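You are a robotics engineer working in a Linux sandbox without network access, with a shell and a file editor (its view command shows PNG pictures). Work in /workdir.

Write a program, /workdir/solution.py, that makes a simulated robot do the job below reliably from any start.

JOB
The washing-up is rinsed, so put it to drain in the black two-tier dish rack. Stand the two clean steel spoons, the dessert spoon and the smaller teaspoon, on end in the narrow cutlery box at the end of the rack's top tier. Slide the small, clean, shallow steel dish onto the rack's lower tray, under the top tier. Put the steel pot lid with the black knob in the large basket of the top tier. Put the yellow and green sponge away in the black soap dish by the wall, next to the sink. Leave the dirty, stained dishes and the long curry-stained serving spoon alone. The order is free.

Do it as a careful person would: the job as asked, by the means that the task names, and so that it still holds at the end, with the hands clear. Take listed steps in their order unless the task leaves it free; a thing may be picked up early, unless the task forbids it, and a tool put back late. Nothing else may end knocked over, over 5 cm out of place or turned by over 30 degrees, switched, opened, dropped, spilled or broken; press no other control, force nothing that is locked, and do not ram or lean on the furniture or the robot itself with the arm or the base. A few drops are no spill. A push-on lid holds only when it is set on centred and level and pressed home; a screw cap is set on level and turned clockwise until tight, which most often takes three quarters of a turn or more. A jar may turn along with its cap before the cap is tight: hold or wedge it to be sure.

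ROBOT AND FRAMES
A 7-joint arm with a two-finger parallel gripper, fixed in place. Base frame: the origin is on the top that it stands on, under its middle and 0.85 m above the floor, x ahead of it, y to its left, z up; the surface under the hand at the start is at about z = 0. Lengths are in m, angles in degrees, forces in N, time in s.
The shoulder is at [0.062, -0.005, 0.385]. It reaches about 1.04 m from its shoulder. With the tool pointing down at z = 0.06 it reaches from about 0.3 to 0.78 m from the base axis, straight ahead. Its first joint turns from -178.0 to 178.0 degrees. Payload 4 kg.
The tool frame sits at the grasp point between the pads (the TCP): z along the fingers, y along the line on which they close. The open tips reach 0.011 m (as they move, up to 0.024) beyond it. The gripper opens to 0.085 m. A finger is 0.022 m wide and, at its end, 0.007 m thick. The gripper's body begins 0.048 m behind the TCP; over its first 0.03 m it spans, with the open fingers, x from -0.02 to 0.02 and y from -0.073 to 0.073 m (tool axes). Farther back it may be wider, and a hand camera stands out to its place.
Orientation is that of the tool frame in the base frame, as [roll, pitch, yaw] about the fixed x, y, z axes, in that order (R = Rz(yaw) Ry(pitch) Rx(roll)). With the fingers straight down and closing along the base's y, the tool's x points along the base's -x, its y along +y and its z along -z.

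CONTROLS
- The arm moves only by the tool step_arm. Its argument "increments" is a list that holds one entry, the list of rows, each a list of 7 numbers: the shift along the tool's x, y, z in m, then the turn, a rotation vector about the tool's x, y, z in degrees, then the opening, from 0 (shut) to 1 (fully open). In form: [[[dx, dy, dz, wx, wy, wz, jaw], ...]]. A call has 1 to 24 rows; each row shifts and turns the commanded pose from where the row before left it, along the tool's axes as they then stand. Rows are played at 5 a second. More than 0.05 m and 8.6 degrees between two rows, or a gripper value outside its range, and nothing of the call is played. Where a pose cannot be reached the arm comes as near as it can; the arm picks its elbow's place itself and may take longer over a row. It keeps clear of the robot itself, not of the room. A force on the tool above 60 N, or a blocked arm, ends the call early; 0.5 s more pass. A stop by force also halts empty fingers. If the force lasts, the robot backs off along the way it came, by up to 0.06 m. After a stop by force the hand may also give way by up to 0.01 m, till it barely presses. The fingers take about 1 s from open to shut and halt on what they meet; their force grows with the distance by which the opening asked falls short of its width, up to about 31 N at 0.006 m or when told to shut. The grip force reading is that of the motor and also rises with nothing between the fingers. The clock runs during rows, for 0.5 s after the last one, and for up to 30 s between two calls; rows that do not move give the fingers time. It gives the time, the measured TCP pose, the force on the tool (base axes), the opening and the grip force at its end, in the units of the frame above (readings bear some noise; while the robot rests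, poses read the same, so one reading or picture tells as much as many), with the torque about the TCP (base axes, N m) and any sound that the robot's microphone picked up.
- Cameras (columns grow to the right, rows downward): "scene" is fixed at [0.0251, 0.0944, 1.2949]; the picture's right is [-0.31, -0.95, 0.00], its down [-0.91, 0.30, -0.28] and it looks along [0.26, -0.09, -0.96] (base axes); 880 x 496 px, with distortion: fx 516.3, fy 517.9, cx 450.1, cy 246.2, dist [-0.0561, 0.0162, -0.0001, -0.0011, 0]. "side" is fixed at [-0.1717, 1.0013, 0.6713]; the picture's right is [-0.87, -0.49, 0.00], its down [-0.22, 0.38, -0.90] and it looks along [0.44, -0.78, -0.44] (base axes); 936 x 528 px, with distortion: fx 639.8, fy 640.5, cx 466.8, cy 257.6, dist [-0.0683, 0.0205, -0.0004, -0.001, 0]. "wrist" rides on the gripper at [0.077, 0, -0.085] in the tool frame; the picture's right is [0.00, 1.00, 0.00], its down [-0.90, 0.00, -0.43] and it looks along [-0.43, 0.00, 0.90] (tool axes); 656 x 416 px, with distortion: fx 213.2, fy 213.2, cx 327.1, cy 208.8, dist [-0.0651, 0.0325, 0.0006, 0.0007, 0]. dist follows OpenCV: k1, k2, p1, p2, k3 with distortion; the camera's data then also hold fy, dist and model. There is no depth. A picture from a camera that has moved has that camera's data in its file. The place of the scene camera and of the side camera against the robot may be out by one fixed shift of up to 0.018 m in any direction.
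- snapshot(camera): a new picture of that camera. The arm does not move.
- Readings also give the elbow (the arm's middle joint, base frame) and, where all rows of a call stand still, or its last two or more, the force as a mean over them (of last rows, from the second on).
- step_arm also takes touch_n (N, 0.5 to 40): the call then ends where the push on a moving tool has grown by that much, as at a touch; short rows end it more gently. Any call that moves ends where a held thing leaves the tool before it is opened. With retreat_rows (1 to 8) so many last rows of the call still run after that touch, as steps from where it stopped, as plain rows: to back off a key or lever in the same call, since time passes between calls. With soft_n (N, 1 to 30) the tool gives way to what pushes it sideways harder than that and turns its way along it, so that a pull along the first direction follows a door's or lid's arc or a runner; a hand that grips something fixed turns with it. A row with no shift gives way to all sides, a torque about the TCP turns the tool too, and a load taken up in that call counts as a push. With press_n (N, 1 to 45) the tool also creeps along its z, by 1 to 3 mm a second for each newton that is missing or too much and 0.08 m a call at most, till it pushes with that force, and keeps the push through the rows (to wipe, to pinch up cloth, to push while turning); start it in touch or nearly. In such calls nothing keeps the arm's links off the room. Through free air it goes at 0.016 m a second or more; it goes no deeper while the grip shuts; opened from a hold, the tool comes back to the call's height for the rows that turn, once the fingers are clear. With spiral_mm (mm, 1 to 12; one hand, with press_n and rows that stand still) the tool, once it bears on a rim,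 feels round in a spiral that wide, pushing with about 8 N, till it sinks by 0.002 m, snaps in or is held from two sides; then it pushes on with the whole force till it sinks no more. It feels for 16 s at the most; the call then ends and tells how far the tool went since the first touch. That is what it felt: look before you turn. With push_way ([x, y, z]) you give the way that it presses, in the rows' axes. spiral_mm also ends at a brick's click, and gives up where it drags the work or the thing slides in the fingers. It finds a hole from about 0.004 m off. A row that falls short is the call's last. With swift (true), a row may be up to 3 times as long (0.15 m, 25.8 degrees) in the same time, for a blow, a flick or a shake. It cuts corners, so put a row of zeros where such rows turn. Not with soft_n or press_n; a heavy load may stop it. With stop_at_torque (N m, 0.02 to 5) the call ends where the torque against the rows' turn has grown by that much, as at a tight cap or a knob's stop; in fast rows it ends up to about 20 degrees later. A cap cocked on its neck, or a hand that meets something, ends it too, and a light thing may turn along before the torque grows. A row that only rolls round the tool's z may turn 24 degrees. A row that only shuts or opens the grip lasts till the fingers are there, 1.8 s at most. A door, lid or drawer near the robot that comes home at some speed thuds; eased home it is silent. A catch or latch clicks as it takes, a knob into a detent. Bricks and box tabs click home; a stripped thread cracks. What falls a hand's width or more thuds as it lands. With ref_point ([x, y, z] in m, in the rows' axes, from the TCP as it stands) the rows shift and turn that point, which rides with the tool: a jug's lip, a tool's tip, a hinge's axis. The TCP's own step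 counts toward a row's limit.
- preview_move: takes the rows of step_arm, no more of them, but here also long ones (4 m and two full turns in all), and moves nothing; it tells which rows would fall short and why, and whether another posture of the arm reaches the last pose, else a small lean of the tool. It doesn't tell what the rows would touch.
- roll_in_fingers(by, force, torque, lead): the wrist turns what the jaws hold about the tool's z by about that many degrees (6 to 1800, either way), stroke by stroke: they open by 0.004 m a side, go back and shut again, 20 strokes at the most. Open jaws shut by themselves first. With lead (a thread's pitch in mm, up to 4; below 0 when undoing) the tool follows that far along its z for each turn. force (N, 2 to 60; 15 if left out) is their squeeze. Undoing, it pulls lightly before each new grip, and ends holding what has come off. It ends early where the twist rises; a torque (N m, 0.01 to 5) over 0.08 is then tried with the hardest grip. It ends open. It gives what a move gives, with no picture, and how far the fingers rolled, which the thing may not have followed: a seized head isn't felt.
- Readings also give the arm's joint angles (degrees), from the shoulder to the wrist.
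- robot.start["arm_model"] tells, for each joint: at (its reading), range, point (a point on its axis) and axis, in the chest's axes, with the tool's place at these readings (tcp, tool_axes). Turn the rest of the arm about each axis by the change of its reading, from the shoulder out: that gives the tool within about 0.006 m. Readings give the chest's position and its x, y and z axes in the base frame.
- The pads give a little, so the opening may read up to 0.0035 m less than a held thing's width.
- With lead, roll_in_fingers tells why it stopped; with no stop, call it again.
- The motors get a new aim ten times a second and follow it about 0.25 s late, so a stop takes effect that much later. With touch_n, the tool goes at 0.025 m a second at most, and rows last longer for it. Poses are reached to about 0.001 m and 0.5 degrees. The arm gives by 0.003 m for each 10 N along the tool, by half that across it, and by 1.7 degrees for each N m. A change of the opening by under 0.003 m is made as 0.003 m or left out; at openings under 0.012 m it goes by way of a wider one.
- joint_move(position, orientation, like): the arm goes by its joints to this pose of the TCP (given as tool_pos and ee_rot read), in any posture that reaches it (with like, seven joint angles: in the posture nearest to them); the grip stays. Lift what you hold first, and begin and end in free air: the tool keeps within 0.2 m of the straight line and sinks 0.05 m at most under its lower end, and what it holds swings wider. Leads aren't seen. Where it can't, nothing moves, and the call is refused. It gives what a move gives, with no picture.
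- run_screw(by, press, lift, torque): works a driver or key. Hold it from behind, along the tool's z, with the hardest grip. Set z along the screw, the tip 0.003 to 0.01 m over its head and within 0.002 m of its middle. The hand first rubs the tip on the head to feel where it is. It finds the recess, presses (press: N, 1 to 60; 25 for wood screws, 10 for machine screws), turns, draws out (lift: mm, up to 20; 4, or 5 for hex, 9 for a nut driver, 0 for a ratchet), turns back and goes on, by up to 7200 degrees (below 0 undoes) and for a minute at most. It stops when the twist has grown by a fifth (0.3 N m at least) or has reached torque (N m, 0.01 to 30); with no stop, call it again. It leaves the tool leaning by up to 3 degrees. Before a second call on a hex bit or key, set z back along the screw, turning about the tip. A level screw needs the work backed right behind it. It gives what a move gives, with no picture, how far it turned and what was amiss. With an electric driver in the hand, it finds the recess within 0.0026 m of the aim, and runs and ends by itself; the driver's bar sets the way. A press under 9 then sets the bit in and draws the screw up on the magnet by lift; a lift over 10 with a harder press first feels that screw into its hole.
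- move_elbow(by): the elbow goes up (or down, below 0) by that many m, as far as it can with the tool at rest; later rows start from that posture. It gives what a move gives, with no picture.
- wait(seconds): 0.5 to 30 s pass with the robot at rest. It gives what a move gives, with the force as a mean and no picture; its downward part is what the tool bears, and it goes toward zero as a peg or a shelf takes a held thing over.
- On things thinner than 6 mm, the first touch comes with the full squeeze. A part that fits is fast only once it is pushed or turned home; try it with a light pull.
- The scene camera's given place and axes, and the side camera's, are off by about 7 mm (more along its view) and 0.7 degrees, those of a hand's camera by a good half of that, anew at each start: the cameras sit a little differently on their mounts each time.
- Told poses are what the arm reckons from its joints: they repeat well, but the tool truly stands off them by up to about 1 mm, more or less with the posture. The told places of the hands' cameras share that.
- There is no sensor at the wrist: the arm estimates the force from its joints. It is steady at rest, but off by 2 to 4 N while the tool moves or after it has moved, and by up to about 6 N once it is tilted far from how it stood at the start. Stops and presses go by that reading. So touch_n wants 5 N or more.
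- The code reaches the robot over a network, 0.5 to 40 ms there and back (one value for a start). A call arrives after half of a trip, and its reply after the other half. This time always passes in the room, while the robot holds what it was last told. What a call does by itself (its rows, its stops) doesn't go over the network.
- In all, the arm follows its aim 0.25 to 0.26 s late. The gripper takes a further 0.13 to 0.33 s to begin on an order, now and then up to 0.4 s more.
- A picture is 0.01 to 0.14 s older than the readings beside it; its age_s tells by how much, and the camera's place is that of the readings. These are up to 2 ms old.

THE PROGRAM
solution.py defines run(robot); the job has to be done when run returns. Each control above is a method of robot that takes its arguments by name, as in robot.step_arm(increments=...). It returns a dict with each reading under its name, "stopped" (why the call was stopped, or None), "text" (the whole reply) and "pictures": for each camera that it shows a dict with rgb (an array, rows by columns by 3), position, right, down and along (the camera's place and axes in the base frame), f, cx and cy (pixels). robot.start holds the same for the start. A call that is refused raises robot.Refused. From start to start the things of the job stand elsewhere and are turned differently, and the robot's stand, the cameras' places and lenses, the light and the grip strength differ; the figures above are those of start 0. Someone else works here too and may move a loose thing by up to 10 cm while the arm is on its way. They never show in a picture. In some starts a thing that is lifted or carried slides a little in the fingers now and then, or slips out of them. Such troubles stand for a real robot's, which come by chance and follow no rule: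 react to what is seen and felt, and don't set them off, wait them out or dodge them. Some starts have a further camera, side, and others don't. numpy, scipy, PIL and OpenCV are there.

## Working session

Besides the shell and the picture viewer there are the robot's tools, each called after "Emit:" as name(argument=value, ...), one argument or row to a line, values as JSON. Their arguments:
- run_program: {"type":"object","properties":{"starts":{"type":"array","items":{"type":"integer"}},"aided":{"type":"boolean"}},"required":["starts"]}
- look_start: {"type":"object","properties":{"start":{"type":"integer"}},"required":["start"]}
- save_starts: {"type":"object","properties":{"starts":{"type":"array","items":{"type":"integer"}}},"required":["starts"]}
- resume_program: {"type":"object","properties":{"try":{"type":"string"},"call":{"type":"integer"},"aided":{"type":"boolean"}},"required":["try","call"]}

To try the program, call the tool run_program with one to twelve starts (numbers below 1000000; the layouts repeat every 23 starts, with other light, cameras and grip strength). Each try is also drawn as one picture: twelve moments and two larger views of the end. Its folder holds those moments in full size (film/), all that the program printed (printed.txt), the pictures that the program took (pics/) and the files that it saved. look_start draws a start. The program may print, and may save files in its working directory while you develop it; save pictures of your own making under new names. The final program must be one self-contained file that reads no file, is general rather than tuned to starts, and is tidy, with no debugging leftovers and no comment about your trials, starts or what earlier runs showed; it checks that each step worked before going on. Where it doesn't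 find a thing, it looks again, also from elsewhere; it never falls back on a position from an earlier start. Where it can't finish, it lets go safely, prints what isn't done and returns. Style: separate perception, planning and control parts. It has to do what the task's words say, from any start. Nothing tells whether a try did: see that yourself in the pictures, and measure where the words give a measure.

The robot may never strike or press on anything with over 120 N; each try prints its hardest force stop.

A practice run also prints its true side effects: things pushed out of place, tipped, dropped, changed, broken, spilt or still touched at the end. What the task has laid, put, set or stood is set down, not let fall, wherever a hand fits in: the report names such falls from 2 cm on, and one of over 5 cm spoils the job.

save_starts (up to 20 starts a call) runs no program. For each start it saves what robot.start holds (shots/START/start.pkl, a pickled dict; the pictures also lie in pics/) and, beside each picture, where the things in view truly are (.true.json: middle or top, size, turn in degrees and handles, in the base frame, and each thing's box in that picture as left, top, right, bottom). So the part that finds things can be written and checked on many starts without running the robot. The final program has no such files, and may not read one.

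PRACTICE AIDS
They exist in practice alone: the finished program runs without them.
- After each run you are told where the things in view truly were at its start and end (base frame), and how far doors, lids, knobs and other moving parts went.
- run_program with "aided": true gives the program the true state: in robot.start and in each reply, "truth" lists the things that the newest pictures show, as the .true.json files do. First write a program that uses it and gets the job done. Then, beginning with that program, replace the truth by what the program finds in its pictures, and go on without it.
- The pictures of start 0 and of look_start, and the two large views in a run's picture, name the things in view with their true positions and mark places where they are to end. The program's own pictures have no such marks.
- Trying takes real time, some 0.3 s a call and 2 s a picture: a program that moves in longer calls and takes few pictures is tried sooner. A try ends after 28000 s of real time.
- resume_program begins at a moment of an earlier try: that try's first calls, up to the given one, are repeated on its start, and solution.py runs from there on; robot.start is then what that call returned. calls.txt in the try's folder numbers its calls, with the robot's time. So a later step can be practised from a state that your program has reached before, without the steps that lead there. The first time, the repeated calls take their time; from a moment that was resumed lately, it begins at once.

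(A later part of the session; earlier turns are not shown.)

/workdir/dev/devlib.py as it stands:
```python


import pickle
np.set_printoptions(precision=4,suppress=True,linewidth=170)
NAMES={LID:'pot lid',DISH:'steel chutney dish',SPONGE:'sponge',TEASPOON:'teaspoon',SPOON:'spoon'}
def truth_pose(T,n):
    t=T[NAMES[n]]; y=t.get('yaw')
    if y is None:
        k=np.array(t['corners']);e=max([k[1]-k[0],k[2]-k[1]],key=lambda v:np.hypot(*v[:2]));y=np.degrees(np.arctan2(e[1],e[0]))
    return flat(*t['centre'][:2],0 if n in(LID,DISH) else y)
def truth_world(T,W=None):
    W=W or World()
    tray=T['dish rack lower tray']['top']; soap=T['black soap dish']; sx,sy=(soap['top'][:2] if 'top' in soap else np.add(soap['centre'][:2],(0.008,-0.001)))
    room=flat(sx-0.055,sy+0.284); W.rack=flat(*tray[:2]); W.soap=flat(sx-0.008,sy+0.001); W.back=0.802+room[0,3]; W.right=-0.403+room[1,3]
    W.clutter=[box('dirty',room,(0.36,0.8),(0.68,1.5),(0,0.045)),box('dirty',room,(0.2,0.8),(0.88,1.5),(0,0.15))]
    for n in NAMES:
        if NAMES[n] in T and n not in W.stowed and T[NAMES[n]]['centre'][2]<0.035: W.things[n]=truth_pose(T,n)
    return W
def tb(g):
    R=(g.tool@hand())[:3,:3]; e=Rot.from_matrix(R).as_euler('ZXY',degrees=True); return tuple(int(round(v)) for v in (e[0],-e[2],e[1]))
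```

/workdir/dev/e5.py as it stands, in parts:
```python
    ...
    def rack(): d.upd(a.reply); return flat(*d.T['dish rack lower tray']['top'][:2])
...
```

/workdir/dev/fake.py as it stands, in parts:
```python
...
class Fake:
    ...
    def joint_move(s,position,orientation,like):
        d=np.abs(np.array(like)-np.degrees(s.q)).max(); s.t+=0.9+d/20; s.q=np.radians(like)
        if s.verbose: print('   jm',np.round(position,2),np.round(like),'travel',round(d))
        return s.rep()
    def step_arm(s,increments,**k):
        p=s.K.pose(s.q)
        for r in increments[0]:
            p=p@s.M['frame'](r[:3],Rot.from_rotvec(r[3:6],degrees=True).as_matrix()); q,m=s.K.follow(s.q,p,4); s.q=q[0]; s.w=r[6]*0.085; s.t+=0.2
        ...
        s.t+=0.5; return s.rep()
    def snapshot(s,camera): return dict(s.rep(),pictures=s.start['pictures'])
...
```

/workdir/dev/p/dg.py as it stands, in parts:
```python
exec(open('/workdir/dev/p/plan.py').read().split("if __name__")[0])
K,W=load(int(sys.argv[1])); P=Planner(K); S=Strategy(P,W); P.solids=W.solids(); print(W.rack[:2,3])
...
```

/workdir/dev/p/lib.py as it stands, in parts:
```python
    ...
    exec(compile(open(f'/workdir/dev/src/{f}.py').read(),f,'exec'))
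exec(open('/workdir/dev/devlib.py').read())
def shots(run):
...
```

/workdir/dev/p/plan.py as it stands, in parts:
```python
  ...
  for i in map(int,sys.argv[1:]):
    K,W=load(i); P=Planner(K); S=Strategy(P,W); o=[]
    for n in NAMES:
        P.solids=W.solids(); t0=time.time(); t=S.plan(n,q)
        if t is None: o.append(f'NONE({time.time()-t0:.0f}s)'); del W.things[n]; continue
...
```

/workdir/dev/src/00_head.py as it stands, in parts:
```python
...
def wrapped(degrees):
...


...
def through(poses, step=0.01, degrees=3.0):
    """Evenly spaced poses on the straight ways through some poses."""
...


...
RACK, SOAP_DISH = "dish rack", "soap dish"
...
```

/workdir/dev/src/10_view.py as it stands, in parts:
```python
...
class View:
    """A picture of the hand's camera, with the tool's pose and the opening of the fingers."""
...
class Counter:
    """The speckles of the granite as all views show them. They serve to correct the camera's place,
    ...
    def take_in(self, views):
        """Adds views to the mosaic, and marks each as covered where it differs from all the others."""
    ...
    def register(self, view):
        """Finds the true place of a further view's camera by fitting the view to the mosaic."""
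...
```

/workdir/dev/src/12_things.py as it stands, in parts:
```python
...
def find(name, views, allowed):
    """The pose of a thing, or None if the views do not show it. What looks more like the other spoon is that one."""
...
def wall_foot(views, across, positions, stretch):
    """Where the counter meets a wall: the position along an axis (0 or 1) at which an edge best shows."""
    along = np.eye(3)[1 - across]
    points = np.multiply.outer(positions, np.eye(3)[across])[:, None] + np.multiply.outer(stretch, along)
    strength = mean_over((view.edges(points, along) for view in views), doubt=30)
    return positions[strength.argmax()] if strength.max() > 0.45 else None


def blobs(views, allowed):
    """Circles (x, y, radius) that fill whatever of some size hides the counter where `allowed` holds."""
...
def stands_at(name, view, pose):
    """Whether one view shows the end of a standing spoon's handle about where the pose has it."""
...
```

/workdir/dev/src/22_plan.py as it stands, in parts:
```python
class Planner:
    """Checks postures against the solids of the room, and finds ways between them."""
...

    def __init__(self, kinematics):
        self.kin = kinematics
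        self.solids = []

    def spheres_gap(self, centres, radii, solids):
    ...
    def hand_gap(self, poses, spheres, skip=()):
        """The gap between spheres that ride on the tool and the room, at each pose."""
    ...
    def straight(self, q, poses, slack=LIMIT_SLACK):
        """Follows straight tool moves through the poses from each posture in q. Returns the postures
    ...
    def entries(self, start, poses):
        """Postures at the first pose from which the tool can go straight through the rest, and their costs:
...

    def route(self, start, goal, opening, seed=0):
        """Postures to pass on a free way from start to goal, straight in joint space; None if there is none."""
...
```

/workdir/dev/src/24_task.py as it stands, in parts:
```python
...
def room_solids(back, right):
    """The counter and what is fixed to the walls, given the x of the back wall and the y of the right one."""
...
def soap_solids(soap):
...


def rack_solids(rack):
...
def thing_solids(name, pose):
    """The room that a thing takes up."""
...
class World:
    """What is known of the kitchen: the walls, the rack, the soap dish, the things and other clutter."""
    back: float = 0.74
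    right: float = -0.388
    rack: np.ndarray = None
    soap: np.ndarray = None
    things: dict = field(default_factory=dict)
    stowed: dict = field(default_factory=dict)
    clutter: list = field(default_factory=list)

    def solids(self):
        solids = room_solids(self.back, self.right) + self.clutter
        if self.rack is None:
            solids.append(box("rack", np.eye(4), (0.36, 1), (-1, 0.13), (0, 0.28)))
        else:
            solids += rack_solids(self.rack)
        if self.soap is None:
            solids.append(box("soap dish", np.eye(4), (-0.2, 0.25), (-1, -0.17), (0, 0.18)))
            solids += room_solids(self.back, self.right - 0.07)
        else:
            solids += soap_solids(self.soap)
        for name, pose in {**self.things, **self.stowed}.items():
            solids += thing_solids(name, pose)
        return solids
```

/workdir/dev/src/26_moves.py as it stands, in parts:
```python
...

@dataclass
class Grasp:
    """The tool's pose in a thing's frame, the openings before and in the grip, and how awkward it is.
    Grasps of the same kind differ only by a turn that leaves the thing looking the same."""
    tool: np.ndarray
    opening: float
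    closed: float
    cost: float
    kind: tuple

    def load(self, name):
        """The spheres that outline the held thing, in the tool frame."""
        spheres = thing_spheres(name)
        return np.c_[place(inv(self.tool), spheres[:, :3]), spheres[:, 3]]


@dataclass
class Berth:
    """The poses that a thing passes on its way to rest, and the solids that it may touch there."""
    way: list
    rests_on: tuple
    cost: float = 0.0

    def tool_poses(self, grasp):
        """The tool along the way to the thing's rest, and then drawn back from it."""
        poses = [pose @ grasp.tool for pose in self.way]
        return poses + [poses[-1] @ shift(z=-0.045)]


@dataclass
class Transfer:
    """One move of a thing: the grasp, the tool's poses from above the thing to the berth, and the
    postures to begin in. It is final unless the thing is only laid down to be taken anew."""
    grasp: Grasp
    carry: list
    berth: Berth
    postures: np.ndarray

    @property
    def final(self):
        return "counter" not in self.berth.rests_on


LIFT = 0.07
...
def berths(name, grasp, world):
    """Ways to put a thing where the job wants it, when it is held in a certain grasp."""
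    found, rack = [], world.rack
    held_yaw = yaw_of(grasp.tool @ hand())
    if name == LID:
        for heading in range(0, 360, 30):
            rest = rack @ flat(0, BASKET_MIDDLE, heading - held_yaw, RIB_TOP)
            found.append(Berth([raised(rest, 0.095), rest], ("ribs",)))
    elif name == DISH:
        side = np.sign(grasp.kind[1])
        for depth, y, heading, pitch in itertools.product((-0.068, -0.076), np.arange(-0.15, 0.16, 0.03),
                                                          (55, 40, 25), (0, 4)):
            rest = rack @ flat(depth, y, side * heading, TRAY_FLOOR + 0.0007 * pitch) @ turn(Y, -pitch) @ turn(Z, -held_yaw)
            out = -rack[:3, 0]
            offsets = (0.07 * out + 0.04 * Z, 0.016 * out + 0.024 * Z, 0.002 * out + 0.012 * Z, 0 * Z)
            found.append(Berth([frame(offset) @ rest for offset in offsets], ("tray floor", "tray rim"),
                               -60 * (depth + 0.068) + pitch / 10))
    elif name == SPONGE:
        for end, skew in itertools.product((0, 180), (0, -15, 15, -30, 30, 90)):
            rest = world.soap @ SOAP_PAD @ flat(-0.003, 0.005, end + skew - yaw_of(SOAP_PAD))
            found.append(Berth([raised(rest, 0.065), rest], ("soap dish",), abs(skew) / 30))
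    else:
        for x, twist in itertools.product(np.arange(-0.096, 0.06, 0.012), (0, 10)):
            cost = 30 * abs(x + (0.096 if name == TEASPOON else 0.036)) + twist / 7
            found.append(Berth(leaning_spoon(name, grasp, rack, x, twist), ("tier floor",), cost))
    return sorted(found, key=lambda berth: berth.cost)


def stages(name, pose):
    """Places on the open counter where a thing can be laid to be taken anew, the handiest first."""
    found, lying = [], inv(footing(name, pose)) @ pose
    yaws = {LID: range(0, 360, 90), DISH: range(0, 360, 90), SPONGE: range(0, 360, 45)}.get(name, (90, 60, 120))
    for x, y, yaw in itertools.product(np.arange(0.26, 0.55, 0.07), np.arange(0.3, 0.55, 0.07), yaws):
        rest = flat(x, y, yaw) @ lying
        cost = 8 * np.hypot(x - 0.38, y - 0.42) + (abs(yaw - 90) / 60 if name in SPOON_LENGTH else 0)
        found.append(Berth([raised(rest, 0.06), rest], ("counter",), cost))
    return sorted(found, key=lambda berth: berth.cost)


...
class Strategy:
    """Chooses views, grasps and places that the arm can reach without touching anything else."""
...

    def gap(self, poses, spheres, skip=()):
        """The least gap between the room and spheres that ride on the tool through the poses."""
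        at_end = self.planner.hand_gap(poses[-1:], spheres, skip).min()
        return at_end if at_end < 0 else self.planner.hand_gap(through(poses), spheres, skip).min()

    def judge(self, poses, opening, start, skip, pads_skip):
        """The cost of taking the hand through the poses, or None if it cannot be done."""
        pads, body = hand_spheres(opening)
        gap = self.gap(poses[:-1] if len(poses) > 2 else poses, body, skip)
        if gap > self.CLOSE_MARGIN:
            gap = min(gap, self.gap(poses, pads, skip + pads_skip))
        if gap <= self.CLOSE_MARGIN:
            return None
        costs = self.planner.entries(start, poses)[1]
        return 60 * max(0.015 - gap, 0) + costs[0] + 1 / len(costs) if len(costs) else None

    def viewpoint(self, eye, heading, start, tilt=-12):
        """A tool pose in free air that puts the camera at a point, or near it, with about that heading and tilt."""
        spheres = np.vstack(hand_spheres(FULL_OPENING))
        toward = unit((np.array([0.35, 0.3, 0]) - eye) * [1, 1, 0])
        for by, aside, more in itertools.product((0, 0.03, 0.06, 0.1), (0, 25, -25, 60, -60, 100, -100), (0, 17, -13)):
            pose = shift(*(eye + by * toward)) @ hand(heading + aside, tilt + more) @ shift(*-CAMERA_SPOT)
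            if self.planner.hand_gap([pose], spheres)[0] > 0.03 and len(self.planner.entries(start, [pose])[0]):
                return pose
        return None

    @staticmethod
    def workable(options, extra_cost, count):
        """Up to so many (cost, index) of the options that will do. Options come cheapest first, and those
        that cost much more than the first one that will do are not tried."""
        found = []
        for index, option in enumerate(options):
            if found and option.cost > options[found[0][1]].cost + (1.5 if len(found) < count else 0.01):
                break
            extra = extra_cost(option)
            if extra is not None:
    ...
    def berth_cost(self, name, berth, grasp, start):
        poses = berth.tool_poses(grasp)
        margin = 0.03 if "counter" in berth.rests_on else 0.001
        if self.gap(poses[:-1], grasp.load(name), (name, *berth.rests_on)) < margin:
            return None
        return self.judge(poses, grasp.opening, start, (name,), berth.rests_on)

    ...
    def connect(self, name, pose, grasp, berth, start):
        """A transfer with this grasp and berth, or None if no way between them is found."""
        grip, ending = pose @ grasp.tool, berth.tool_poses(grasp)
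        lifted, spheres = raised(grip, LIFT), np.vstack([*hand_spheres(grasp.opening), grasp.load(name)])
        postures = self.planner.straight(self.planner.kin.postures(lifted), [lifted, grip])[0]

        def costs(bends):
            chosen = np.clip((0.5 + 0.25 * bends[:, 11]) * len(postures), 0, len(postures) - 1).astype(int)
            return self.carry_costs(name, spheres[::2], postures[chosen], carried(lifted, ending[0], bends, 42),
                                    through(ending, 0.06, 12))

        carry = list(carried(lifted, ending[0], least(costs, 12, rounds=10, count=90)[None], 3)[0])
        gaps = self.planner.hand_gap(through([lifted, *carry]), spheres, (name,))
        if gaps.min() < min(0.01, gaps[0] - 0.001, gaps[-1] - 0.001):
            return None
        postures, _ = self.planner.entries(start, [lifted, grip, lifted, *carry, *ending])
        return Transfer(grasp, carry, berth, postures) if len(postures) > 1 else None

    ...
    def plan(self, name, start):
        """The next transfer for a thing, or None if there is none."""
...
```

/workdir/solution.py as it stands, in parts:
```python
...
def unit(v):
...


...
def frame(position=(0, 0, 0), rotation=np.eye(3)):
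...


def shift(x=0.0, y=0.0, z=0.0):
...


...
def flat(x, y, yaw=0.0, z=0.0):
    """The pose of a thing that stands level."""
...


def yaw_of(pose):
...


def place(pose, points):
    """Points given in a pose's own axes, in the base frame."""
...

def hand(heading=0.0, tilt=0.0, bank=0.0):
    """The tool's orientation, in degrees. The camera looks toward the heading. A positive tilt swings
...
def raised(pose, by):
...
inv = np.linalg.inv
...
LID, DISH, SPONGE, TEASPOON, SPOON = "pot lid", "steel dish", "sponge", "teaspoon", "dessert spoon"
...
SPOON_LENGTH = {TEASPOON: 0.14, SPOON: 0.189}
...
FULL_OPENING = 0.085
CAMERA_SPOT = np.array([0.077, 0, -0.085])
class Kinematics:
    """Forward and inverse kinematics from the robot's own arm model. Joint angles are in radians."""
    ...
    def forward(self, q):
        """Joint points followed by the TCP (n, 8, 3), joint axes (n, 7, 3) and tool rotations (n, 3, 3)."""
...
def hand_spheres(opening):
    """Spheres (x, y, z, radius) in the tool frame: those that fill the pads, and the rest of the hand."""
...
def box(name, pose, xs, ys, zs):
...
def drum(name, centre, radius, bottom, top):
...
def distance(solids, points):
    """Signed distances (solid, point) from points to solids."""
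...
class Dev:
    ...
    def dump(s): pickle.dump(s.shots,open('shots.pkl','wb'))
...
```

```bash
cd /workdir; cat > dev/src/14_eye.py <<'E'


class Eye:
    """Keeps the record of the world in line with what the views show."""

    def __init__(self, world):
        self.world, self.counter = world, Counter()

    def calibrate(self, views):
        for reach in (12, 4):
            self.counter.calibrate(views, reach)
        self.counter.take_in(views)

    def study(self, views):
        self.counter.take_in([self.counter.register(view) for view in views])

    def clear_of(self, names, margin, points):
        """Whether points lie over the counter, with a margin to the solids of some names."""
        solids = [solid for solid in self.world.solids() if solid.name in names]
        return distance(solids, points * [1, 1, 0] + 0.005 * Z).min(0).reshape(points.shape[:-1]) > margin

    def find_furniture(self, views):
        """Looks for the walls, the rack and the soap dish."""
        world = self.world
        world.back = wall_foot(views, 0, np.arange(0.65, 0.95, 0.001), np.arange(0.15, 0.65, 0.01)) or world.back
        world.right = wall_foot([view for view in views if view.tool[1, 3] < 0.15], 1,
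                                np.arange(-0.55, -0.3, 0.001), np.arange(-0.1, 0.4, 0.01)) or world.right
        if world.rack is None:
            world.rack = find(RACK, views, lambda points: points[..., 0] > 0.3)
        if world.soap is None:
            world.soap = find(SOAP_DISH, views, lambda points: points[..., 1] < 0)

    def find_thing(self, name, views, near=None):
        """Looks for a thing on the counter, or only near a pose. Returns whether it was found."""
        def allowed(points):
            close = near is None or np.linalg.norm(points[..., :2] - near[:2, 3], axis=-1) < 0.16
            return close & self.clear_of(("wall", "tray floor", "soap dish"), 0.008, points)

        pose = find(name, views, allowed)
        if pose is not None:
            self.world.things[name] = pose
            self.world.stowed.pop(name, None)
        return pose is not None

    def find_clutter(self, views):
        """Takes whatever else stands on the open counter beside the rack as in the way."""
        def allowed(points):
            beside = (points[..., 0] > 0.15) & (points[..., 1] > 0.25)
            return beside & self.clear_of(("wall", "tray floor", *self.world.things), 0.025, points)

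        self.world.clutter = [drum("clutter", circle, circle[2], 0, 0.045) for circle in blobs(views, allowed)]

    def lies_at(self, name, view, pose, play=0.002):
        return lies_at(name, self.counter.register(view), pose, play)

    def in_place(self, name, view):
        """Whether a view shows a thing where it was put away."""
        pose = self.world.stowed[name]
        if name in SPOON_LENGTH:
            return stands_at(name, self.counter.register(view), pose)
        return self.lies_at(name, view, pose, play=0.006)
E
cat > dev/src/30_arm.py <<'E'


# Control: the arm ---------------------------------------------------------------------------------

class Trouble(Exception):
    """A step did not go as planned."""


class Arm:
    """Moves the robot, and keeps track of its readings and of the poses that it was told to take."""

    def __init__(self, robot, planner):
        self.robot, self.planner = robot, planner
        self.opening = FULL_OPENING
        self.note(robot.start)
        self.trail = [self.pose]

    def note(self, reply):
        self.pose = frame(reply["tool_pos"], Rot.from_euler("xyz", reply["ee_rot"], degrees=True).as_matrix())
        self.joints = np.radians(reply["joint angles"])
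        self.width = reply["grip_width"]
        self.stopped = reply.get("stopped")

    def view(self):
        return View(self.robot.snapshot(camera="wrist")["pictures"]["wrist"], self.pose, self.width)

    def play(self, poses, **options):
        """Takes the tool through closely spaced poses in one call. Returns False if the call ended early."""
        steps = [inv(a) @ b for a, b in zip([self.trail[-1], *poses], poses)]
        rows = [[*step[:3, 3], *Rot.from_matrix(step[:3, :3]).as_rotvec(degrees=True), self.opening / FULL_OPENING]
                for step in steps]
        self.note(self.robot.step_arm(increments=[np.array(rows).tolist()], **options))
        if self.stopped:
            passed = np.argmin([np.abs(pose - self.pose)[:3].max() for pose in poses])
            poses = [*poses[:passed], self.pose]
        self.trail += poses
        return not self.stopped

    def glide(self, *poses, step=0.03, degrees=7.0, touch=None):
        """Moves straight through the poses. Returns False if a touch or anything else ended it early."""
        way = through([self.trail[-1], *poses], step, degrees)[1:]
        options = {"touch_n": touch} if touch else {}
        return all(self.play(way[first:first + 24], **options) for first in range(0, len(way), 24))

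    def retrace(self, enough=lambda pose: False):
        """Goes back the way that the tool has come since it last travelled, or until it is far enough."""
        back = [pose for pose in self.trail[::-1]]
        count = next((i for i, pose in enumerate(back) if enough(pose)), len(back) - 1)
        earlier = self.trail[:len(back) - count]
        if count and not self.glide(*back[1:count + 1]):
            return False
        self.trail = earlier
        return True

    def set_opening(self, opening, rows=1):
        if opening != self.opening:
            self.opening = opening
            self.play([self.trail[-1]] * rows)

    def travel(self, goals):
        """Takes the empty hand through free air to one of some postures, the first if it can."""
        for seed, goal in zip(range(6), itertools.cycle(goals[:3])):
            way = self.planner.route(self.joints, goal, self.width, seed)
            try:
                for q in way or ():
                    self.swing(q)
            except self.robot.Refused:
                continue
            if way:
                return
        raise Trouble("no free way was found for the arm")

    def swing(self, q):
        """Goes straight in joint space, in parts short enough for the tool not to stray or sink."""
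        kin = self.planner.kin
        tcp = kin.forward(np.linspace(self.joints, q, 11))[0][:, 7]
        stray = np.linalg.norm(tcp - np.linspace(tcp[0], tcp[-1], 11), axis=1).max()
        if stray > 0.1 or tcp[:, 2].min() < min(tcp[0, 2], tcp[-1, 2]) - 0.03:
            self.swing((self.joints + q) / 2)
        pose = kin.pose(q)
        self.note(self.robot.joint_move(
            position=pose[:3, 3].tolist(), like=np.degrees(q).tolist(),
            orientation=Rot.from_matrix(pose[:3, :3]).as_euler("xyz", degrees=True).tolist()))
        self.trail = [self.pose if self.stopped else pose]
        if self.stopped:
            raise Trouble(self.stopped)
E
cat > dev/src/40_job.py <<'E'


# Control: the job ---------------------------------------------------------------------------------

# Where the camera goes to look down on the furniture and on the open counter: x, y, z and heading.
FURNITURE_VIEWS = [(0.6, -0.16, 0.6, 180), (0.55, 0.02, 0.55, -110), (0.2, -0.24, 0.42, -150), (0.08, -0.25, 0.42, -150)]
COUNTER_VIEWS = [(0.3, 0.26, 0.3, -100), (0.46, 0.27, 0.3, -130), (0.65, 0.28, 0.3, 180), (0.66, 0.5, 0.3, -150),
                 (0.5, 0.46, 0.3, 160), (0.52, 0.66, 0.3, -140), (0.31, 0.62, 0.3, 180), (0.17, 0.43, 0.3, -170)]
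GRIP_WIDTH = {LID: (0.015, 0.045), DISH: (0.0005, 0.015), SPONGE: (0.02, 0.06),
              TEASPOON: (0.0012, 0.015), SPOON: (0.002, 0.015)}
ORDER = (LID, DISH, SPONGE, TEASPOON, SPOON)


class Job:
    """Looks round, and then puts the things away one by one, checking each step."""
    ATTEMPTS = 10

    def __init__(self, robot):
        self.world = World()
        self.planner = Planner(Kinematics(robot.start), self.world)
        self.strategy = Strategy(self.planner, self.world)
        self.eye = Eye(self.world)
        self.arm = Arm(robot, self.planner)
        self.left = dict.fromkeys(ORDER, "it was not got to")
        self.doubted = None

    def run(self):
        try:
            self.survey()
            for name in ORDER * 2:
                if name in self.left:
                    self.put_away(name)
            self.go_to_view((0.4, 0.25, 0.5), 180)
        except Trouble as trouble:
            print(f"Stopped: {trouble}.")
        for name, reason in self.left.items():
            print(f"Not done: the {name}, because {reason}.")
        if not self.left:
            print("Everything is put away.")

    # Looking

    def go_to_view(self, eye, heading, target=None):
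        """Takes the camera to about a point. Returns False if it cannot get there."""
        postures = self.strategy.viewpoint(np.array(eye), heading, self.arm.joints, target)
        if postures is None:
            return False
        self.arm.travel(postures)
        self.arm.set_opening(FULL_OPENING)
        return True

    def look_from(self, stations, target=None):
        """Views from those of the stations (x, y, z, heading) that can be reached."""
        views = []
        for *eye, heading in stations:
            try:
                if self.go_to_view(eye, heading, target):
                    views.append(self.arm.view())
            except Trouble as trouble:
                print(f"A view is left out: {trouble}.")
        if len(views) < 2:
            raise Trouble("the camera cannot be taken where it is needed")
        return views

    def survey(self):
        """Calibrates the camera, and finds the furniture, the things and what else is in the way."""
        views = self.look_from(FURNITURE_VIEWS + COUNTER_VIEWS)
        self.eye.calibrate(views)
        self.eye.find_furniture(views)
        if self.world.rack is None or self.world.soap is None:
            more = self.look_from(np.add(FURNITURE_VIEWS, (-0.04, 0.07, 0.03, 40)))
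            self.eye.study(more)
            self.eye.find_furniture(more)
        for name in ORDER:
            self.eye.find_thing(name, views)
        self.eye.find_clutter(views)

    def search(self, name):
        """Looks for a thing all over the counter, if need be a second time from elsewhere."""
        for aside in ((0, 0, 0, 0), (0.04, -0.07, -0.04, 35)):
            views = self.look_from(np.add(COUNTER_VIEWS, aside))
            self.eye.study(views)
            if self.eye.find_thing(name, views):
                return True
        return False

    def look_closely(self, name):
        """Looks for a thing, and for its neighbours, from three sides of where it was last seen."""
        last = self.world.things[name]
        heading = np.degrees(np.arctan2(-last[1, 3], -last[0, 3]))
        eyes = place(flat(*last[:2, 3], yaw_of(last)), [(0, 0.085, 0.2), (0.03, 0, 0.21), (0, -0.085, 0.2)])
        views = self.look_from([(*eye, heading) for eye in eyes], last[:3, 3])
        self.eye.study(views)
        for other, pose in list(self.world.things.items()):
            if other != name and np.linalg.norm((pose - last)[:2, 3]) < 0.2:
                self.eye.find_thing(other, views, near=pose)
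        if not self.eye.find_thing(name, views, near=last):
            del self.world.things[name]

    def locate(self, name):
        """Finds out exactly where a thing lies now. Returns False if it is nowhere on the counter."""
        for _ in range(5):
            if name not in self.world.things and not self.search(name):
                return False
            last = self.world.things[name]
            self.look_closely(name)
            if name in self.world.things and np.linalg.norm((self.world.things[name] - last)[:2, 3]) < 0.04:
                return True
        return name in self.world.things

    def confirm(self, name, pose, expected):
        """Checks that a picture shows a thing as expected, unless an earlier doubt about its pose proved idle."""
        if self.doubted is not None and np.abs(self.doubted - pose)[:2, 3].max() < 0.003:
            return
        if not self.eye.lies_at(name, self.arm.view(), expected):
            self.doubted = pose
            raise Trouble("it is not seen where it should be")

    # Handling

    def put_away(self, name):
        """Puts a thing in its place, trying anew after each trouble."""
        if (self.world.soap if name == SPONGE else self.world.rack) is None:
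            self.left[name] = "its place was not found"
            return
        for _ in range(self.ATTEMPTS):
            try:
                if not self.locate(name):
                    if name not in self.world.stowed:
                        self.left[name] = "it was not found"
                    return
                transfer = self.strategy.plan(name, self.arm.joints)
                if transfer is None:
                    self.left[name] = "the hand cannot get at it"
                    return
                self.move(name, transfer)
                if transfer.final:
                    self.check_place(name)
                    del self.left[name]
                    return
            except Trouble as trouble:
                print(f"Trouble with the {name}: {trouble}.")
                self.left[name] = str(trouble)

    def check_place(self, name):
        if self.strategy.gap([self.arm.pose], np.vstack(hand_spheres(FULL_OPENING))) > 0.005:
            self.arm.set_opening(FULL_OPENING)
        if not self.eye.in_place(name, self.arm.view()):
            raise Trouble("it is not seen in its place")

    def move(self, name, transfer):
        """Carries out a transfer. Whatever happens, the hand is empty and in free air afterwards."""
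        pose, grasp = self.world.things[name], transfer.grasp
        self.arm.set_opening(grasp.opening)
        self.arm.travel(transfer.postures)
        if not len(self.planner.straight(self.arm.joints, transfer.way, slack=0.01)[0]):
            raise Trouble("the arm did not take the planned posture")
        self.confirm(name, pose, pose)
        try:
            self.take(name, pose, grasp)
            self.require(name, self.arm.glide(*transfer.carry))
            self.set_down(name, transfer)
        except Trouble:
            self.back_out(name, pose, grasp)
            raise

    def holds(self, name):
        least, most = GRIP_WIDTH[name]
        return least < self.arm.width < most and "left the tool" not in (self.arm.stopped or "")

    def require(self, name, went_well=True):
        """Checks that the thing is still in the hand and that a motion went to its end."""
        if not self.holds(name):
            self.world.things[name] = flat(*self.arm.pose[:2, 3])
            raise Trouble("it is not in the hand")
        if not went_well:
            raise Trouble("something is in its way")

    def take(self, name, pose, grasp):
        """Goes down to a thing, grips it and lifts it. A spoon is gripped with the fingertips on the counter."""
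        arm, grip = self.arm, pose @ grasp.tool
        if name in SPOON_LENGTH:
            if arm.glide(raised(grip, 0.006), touch=6):
                arm.glide(raised(grip, -0.005), step=0.0015, touch=5)
        else:
            arm.glide(grip, touch=6)
        if arm.pose[2, 3] > grip[2, 3] + 0.005:
            raise Trouble("the fingers met something above it")
        if name != DISH:
            self.confirm(name, pose, pose)
        arm.set_opening(grasp.closed, rows=2)
        self.require(name)
        self.require(name, arm.glide(raised(grip, LIFT), step=0.015))

    def set_down(self, name, transfer):
        """Lowers the thing till it touches, lets go and draws the hand back."""
        arm, berth, grasp = self.arm, transfer.berth, transfer.grasp
        *approach, rest = (pose @ grasp.tool for pose in berth.way)
        free = arm.glide(*approach[1:], raised(rest, 0.012), touch=6)
        if free:
            # The light teaspoon would spring from the fingers if it were pressed onto the floor of the box.
            arm.glide(raised(rest, 0.002 if transfer.final and name == TEASPOON else -0.01), step=0.0015, touch=5)
        self.require(name, np.linalg.norm((arm.pose - rest)[:3, 3]) < 0.02)
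        if arm.stopped:
            arm.glide(raised(arm.pose, 0.001))
        arm.set_opening(grasp.opening, rows=5)
        del self.world.things[name]
        (self.world.stowed if transfer.final else self.world.things)[name] = berth.way[-1]
        if not arm.glide(*berth.way_out(arm.trail[-1]), step=0.012):
            raise Trouble("the hand met something on its way out")

    def back_out(self, name, pose, grasp):
        """After trouble, lays a held thing back where it was taken from, and brings the hand into free air."""
        arm, spheres = self.arm, np.vstack(hand_spheres(grasp.opening))
        if arm.opening == grasp.closed and self.holds(name):
            lifted = raised(pose @ grasp.tool, LIFT)
            arm.retrace(lambda tool: np.abs(tool - lifted).max() < 0.003)
            if self.holds(name):
                arm.trail = arm.trail[-1:]
                arm.glide(raised(arm.pose, lifted[2, 3] - LIFT + 0.002 - arm.pose[2, 3]), touch=5)
        arm.set_opening(grasp.opening, rows=3)
        arm.retrace(lambda tool: self.planner.hand_gap([tool], spheres)[0] > 0.035)


def run(robot):
    Job(robot).run()
E
python3 - <<'E'
p='/workdir/dev/src/22_plan.py'; s=open(p).read()
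s=s.replace('''    def __init__(self, kinematics):
        self.kin = kinematics
        self.solids = []
''','''    def __init__(self, kinematics, world):
        self.kin, self.world = kinematics, world
''').replace("self.solids","self.world.solids()")
open(p,'w').write(s)
p='/workdir/dev/src/24_task.py'; s=open(p).read()
a=s.index("    clutter: list = field")
s=s[:a]+'''    clutter: list = field(default_factory=list)
    built: tuple = ((), [])

    def solids(self):
        """All that is in the way. The list is built anew only when something has changed."""
        poses = {**self.things, **self.stowed}
        state = (self.back, self.right, self.rack, self.soap, self.clutter, *poses.values())
        if list(map(id, state)) != list(map(id, self.built[0])):
            solids = self.furniture() + self.clutter
            for name, pose in poses.items():
                solids += thing_solids(name, pose)
            self.built = state, solids
        return self.built[1]

    def furniture(self):
        """The fixed solids. Generous boxes stand in for what has not been seen."""
        solids = room_solids(self.back, self.right) + [box("unseen", np.eye(4), (0.1, 2), (0.83, 2), (0, 0.18))]
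        if self.rack is None:
            solids.append(box("rack", np.eye(4), (0.36, 1), (-1, 0.13), (0, 0.28)))
        else:
            solids += rack_solids(self.rack)
        if self.soap is None:
            solids.append(box("soap dish", np.eye(4), (-0.2, 0.25), (-1, -0.17), (0, 0.18)))
            return solids + room_solids(self.back, self.right - 0.07)
        return solids + soap_solids(self.soap)
'''
open(p,'w').write(s)
p='/workdir/dev/src/26_moves.py'; s=open(p).read()
a=s.index("@dataclass\nclass Berth"); b=s.index("    @property")
s=s[:a]+'''@dataclass
class Berth:
    """The poses that a thing passes on its way to rest, the solids that it may touch there, and the way
    in which the hand leaves once the fingers are clear."""
    way: list
    rests_on: tuple
    away: np.ndarray
    cost: float = 0.0

    def way_out(self, tool):
        drawn_back = tool @ shift(z=-0.04)
        return [drawn_back, frame(self.away) @ drawn_back]

    def tool_poses(self, grasp):
        """The tool along the way to the thing's rest and out again."""
        poses = [pose @ grasp.tool for pose in self.way]
        return poses + self.way_out(poses[-1])


@dataclass
class Transfer:
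    """One move of a thing: the grasp, the tool's poses from above the thing to the berth, all its poses,
    and the postures to begin in. It is final unless the thing is only laid down to be taken anew."""
    grasp: Grasp
    carry: list
    berth: Berth
    way: list
    postures: np.ndarray

'''+s[b:]
s=s.replace('rest], ("ribs",)))','rest], ("ribs",), 0.05 * Z))')
s=s.replace('''("tray floor", "tray rim"),
                               -60''','''("tray floor", "tray rim"),
                               0.04 * out + 0.01 * Z, -60''')
s=s.replace('("soap dish",), abs(skew) / 30)','("soap dish",), 0.04 * Z, abs(skew) / 30)')
s=s.replace('("tier floor",), cost))','("tier floor",), 0.012 * rack[:3, 1], cost))')
s=s.replace('("counter",), cost))','("counter",), 0.035 * Z, cost))')
a=s.index("    def gap(self"); b=s.index("    @staticmethod\n    def workable")
s=s[:a]+'''    def gap(self, poses, spheres, skip=()):
        """The least gap between the room and spheres that ride on the tool through the poses."""
        coarse = self.planner.hand_gap(poses, spheres, skip).min()
        return coarse if coarse < 0 else self.planner.hand_gap(through(poses), spheres, skip).min()

    def judge(self, poses, opening, start, skip, pads_skip):
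        """The cost of taking the hand through the poses, or None if it cannot be done."""
        pads, body = hand_spheres(opening)
        gap = self.gap(poses, body, skip)
        if gap > self.CLOSE_MARGIN:
            gap = min(gap, self.gap(poses, pads, skip + pads_skip))
        if gap <= self.CLOSE_MARGIN:
            return None
        costs = self.planner.entries(start, poses)[1]
        return 60 * max(0.015 - gap, 0) + costs[0] + 1 / len(costs) if len(costs) else None

    def viewpoint(self, eye, heading, start, target=None):
        """Postures that put the camera in free air at a point, or near it, with about that heading. It looks
        down, or toward a target. None if there are none."""
        spheres = np.vstack(hand_spheres(FULL_OPENING))
        toward = unit((np.array([0.35, 0.3, 0]) - eye) * [1, 1, 0])
        for by, aside, more in itertools.product((0, 0.03, 0.06, 0.1, 0.15, 0.2), (0, 25, -25, 60, -60, 100, -100), (0, 17, -13)):
            camera = flat(*(eye + by * toward)[:2], heading + aside, eye[2])
            ahead = 0 if target is None else np.degrees(np.arctan2(place(inv(camera), target)[0], eye[2]))
            pose = camera @ hand(0, 0.7 * ahead - 12 + more) @ shift(*-CAMERA_SPOT)
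            if self.planner.hand_gap([pose], spheres)[0] > 0.03:
                postures = self.planner.entries(start, [pose])[0]
                if len(postures) > 2:
                    return postures
        return None

'''+s[b:]
s=s.replace('''        if self.gap(poses[:-1], grasp.load(name)''','''        if self.gap(poses[:-2], grasp.load(name)''')
s=s.replace('''        postures, _ = self.planner.entries(start, [lifted, grip, lifted, *carry, *ending])
        return Transfer(grasp, carry, berth, postures) if''','''        way = [lifted, grip, lifted, *carry, *ending]
        postures, _ = self.planner.entries(start, way)
        return Transfer(grasp, carry, berth, way, postures) if''')
open(p,'w').write(s)
p='/workdir/dev/src/12_things.py'; s=open(p).read()
s=s.replace("strength.max() > 0.45","strength.max() > 0.55")
open(p,'w').write(s)
p='/workdir/dev/p/plan.py'; s=open(p).read()
s=s.replace("P=Planner(K)","P=Planner(K,W)").replace("P.solids=W.solids(); ","")
open(p,'w').write(s)
for f in ('dg','dg4','dg5','dg6'):
    p=f'/workdir/dev/p/{f}.py'; s=open(p).read(); s=s.replace("P=Planner(K)","P=Planner(K,W)").replace("P.solids=W.solids(); ",""); open(p,'w').write(s)
p='/workdir/dev/devlib.py'; s=open(p).read()
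s=s.replace("[box('dirty',room,(0.36,0.8),(0.68,1.5),(0,0.045)),box('dirty',room,(0.2,0.8),(0.88,1.5),(0,0.15))]","[drum('dirty',place(room,(.418,.735,0)),.052,0,.045),drum('dirty',place(room,(.618,.8,0)),.125,0,.045)]")
open(p,'w').write(s)
E
cat > dev/log.py <<'E'


# ---- dev logging (never used for control) ----
import time as _t
LOG=open('log.txt','w'); TR={}; SHOTS=[]; T0=_t.process_time(); NOW=[0]; TAG=['']
def say(*a): print(f'[{NOW[0]:.0f}]',*a,file=LOG,flush=True)
_print=print
def print(*a,**k):
    _print(*a,**k)
    if 'file' not in k: say('!!',*a)
def upd(o):
    NOW[0]=o.get('time',NOW[0])
    for t in o.get('truth') or []: TR[t['name']]=dict(t,at=NOW[0])
def tru(n,tool=None):
    t=TR.get(NAMES[n])
    if not t: return ''
    return f"true {t['centre']} yaw {t.get('yaw')} tilt {t.get('tilt')}"+('' if tool is None else f" inhand {np.round(place(inv(tool),t['centre'])*1000).astype(int)}")+(' OLD' if t['at']<NOW[0] else '')
def wrap(cls,name,after=None,before=None):
    f=getattr(cls,name)
    def g(self,*a,**k):
        if before: before(self,*a,**k)
        r=f(self,*a,**k)
        if after: after(self,r,*a,**k)
        return r
    setattr(cls,name,g)
def _note(s,r,o):
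    upd(o); s.reply=o
    if o.get('stopped') or o.get('sound'): say('   stop:',(o.get('stopped') or '')[:70],o.get('sound') or '',o['tool_pos'],o['wrist_force'],'w',o['grip_width'])
wrap(Arm,'note',_note)
def _view(s):
    o=s.robot.snapshot(camera='wrist'); upd(o)
    SHOTS.append(dict(pic=o['pictures']['wrist'],tag=TAG[0],cam='wrist',pose=s.pose.copy(),truth=o.get('truth'),w=s.width))
    return View(o['pictures']['wrist'],s.pose,s.width)
Arm.view=_view
_sw=Arm.swing
def _swing(s,q):
    try: _sw(s,q)
    except s.robot.Refused as e: say('REFUSED',str(e)[:90],np.degrees(s.joints).round(),np.degrees(q).round()); raise
    if np.abs(s.joints-q).max()>.12: say('   posture off',np.degrees(s.joints-q).round(),np.degrees(q).round())
Arm.swing=_swing
def _ft(s,r,n,views,near=None):
    p=s.world.things.get(n); t=TR.get(NAMES[n]); e=''
    if r and t: e=f"err {np.round((p[:2,3]-t['centre'][:2])*1000,1)}"+(f" {wrapped(yaw_of(p)-t['yaw']):.1f} tilt {t.get('tilt')}" if n not in (LID,DISH) and t.get('yaw') is not None else '')
    say('  find',n,len(views),f'#{len(SHOTS)}',(f"{p[:2,3].round(3)} {yaw_of(p):.0f} up {p[2,1]:.1f},{p[2,2]:.1f} lik {LIK.get(n)} "+e) if r else f'NOT FOUND lik {LIK.get(n)} '+tru(n))
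wrap(Eye,'find_thing',_ft)
LIK={}; _sg=sightings
def sightings(n,*a):
    r=_sg(n,*a); LIK[n]=[round(float(x[1]),2) for x in r]; return r
wrap(Eye,'find_furniture',lambda s,r,v:say('furniture',round(s.world.back,3),round(s.world.right,3),*[None if p is None else (p[:2,3].round(3),round(float(yaw_of(p)),1)) for p in (s.world.rack,s.world.soap)],LIK,s.counter.correction.round(4)))
wrap(Eye,'find_clutter',lambda s,r,v:say('clutter',[(*c.pose[:2,3].round(2).tolist(),round(float(c.radius),2)) for c in s.world.clutter]))
_cl=climb; LAST=[0]
def climb(*a,**k):
    r=_cl(*a,**k); LAST[0]=r[1]; return r
wrap(Eye,'lies_at',lambda s,r,n,v,p,play=.002:say('  lies_at',n,f'#{len(SHOTS)-1}',r,round(float(LAST[0]),2),tru(n)))
wrap(Eye,'in_place',lambda s,r,n,v:say('  in_place',n,f'#{len(SHOTS)-1}',r,round(float(LAST[0]),2),'want',s.world.stowed[n][:3,3].round(3),tru(n)))
def _pl(s,t,n,q):
    if t is None: say('PLAN',n,'NONE'); return
    r=inv(s.world.rack)@t.berth.way[-1] if t.final else t.berth.way[-1]
    say('PLAN',n,'final' if t.final else 'STAGE',t.grasp.kind,'head',round(yaw_of(t.way[0]@hand())),'->',round(yaw_of(t.way[-1]@hand())),'berth',r[:2,3].round(3),len(t.postures),'p',np.degrees(t.postures[0]).round(),f'cpu {_t.process_time()-T0:.0f}')
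wrap(Strategy,'plan',_pl)
def _tag(x):
    def f(s,*a,**k): TAG[0]=x+' '+(a[0] if a and isinstance(a[0],str) else '')
    return f
for _n in ('survey','search','look_closely','move','take','check_place'): wrap(Job,_n,before=_tag(_n))
wrap(Job,'take',lambda s,r,n,p,g:say('  lifted',n,'w',s.arm.width,tru(n,s.arm.pose),'nominal',np.round(inv(g.tool)[:3,3]*1000).astype(int)))
wrap(Job,'set_down',lambda s,r,n,t:say('  down',n,tru(n)),lambda s,n,t:say('  above',n,'w',s.arm.width,tru(n,s.arm.pose)))
wrap(Job,'back_out',lambda s,r,n,*a:say('  backed out',s.arm.pose[:3,3],tru(n)))
def _so(s,o,rows=1):
    if rows==5: say('  release at',s.pose[:3,3],'F',s.reply['wrist_force'],'w',s.width)
wrap(Arm,'set_opening',before=_so)
def run(robot):
    try: Job(robot).run()
    finally:
        say('end cpu',round(_t.process_time()-T0),'pics',len(SHOTS)); pickle.dump(SHOTS,open('shots.pkl','wb'))
E
cat > dev/mk.sh <<'E'
#!/bin/bash
# mk.sh -> final program; mk.sh dev -> with logging
cd /workdir; cat dev/src/*.py > solution.py
if [ -n "$1" ]; then cat dev/devlib.py dev/log.py >> solution.py; fi
if [ -n "$2" ]; then cat "$2" >> solution.py; fi
python3 -m py_compile solution.py
E
dev/mk.sh dev
export OMP_NUM_THREADS=1 OPENBLAS_NUM_THREADS=1; (timeout 560 python3 dev/p/plan.py 0 13 17 > /tmp/a.txt 2>&1 & timeout 560 python3 dev/p/plan.py 7 10 11  > /tmp/b.txt 2>&1; wait); cat /tmp/a.txt /tmp/b.txt
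```

```text
0 z13,37:13p(2s) z18,17:7p@-0.068,0.00,55(3s) z8,20:12p(2s) z8,8:17pSTAGE>z18,46:9p@-0.096(5s) z20,47:7p@-0.036(2s)
13 z14,37:17p(2s) z11,16:9p@-0.068,0.03,55(3s) z6,7:19pSTAGE>z6,10:18p(13s) z8,8:16pSTAGE>z19,47:8p@-0.096(5s) z20,46:13p@-0.036(2s)
17 z18,39:19p(2s) z10,16:9p@-0.068,0.03,55(2s) z7,7:19pSTAGE>z8,11:4p(5s) z8,8:16pSTAGE>z20,46:7p@-0.096(5s) z15,46:5p@-0.048(2s)
7 z12,39:13p(3s) z19,16:7p@-0.068,0.00,55(3s) z8,7:19pSTAGE>z17,17:3p(11s) z8,8:16pSTAGE>z17,45:8p@-0.096(5s) z8,8:19pSTAGE>z16,47:10p@-0.012(28s)
10 z13,40:14p(2s) z11,17:8p@-0.068,0.00,55(3s) z11,24:2p(2s) z8,8:19pSTAGE>z21,47:13p@-0.096(5s) z8,8:15pSTAGE>z16,37:5p@-0.024(27s)
11 z15,39:12p(2s) z19,18:9p@-0.068,0.00,55(3s) z16,25:8p(10s) z22,47:3p@-0.096(2s) z13,43:3p@-0.036(2s)
```

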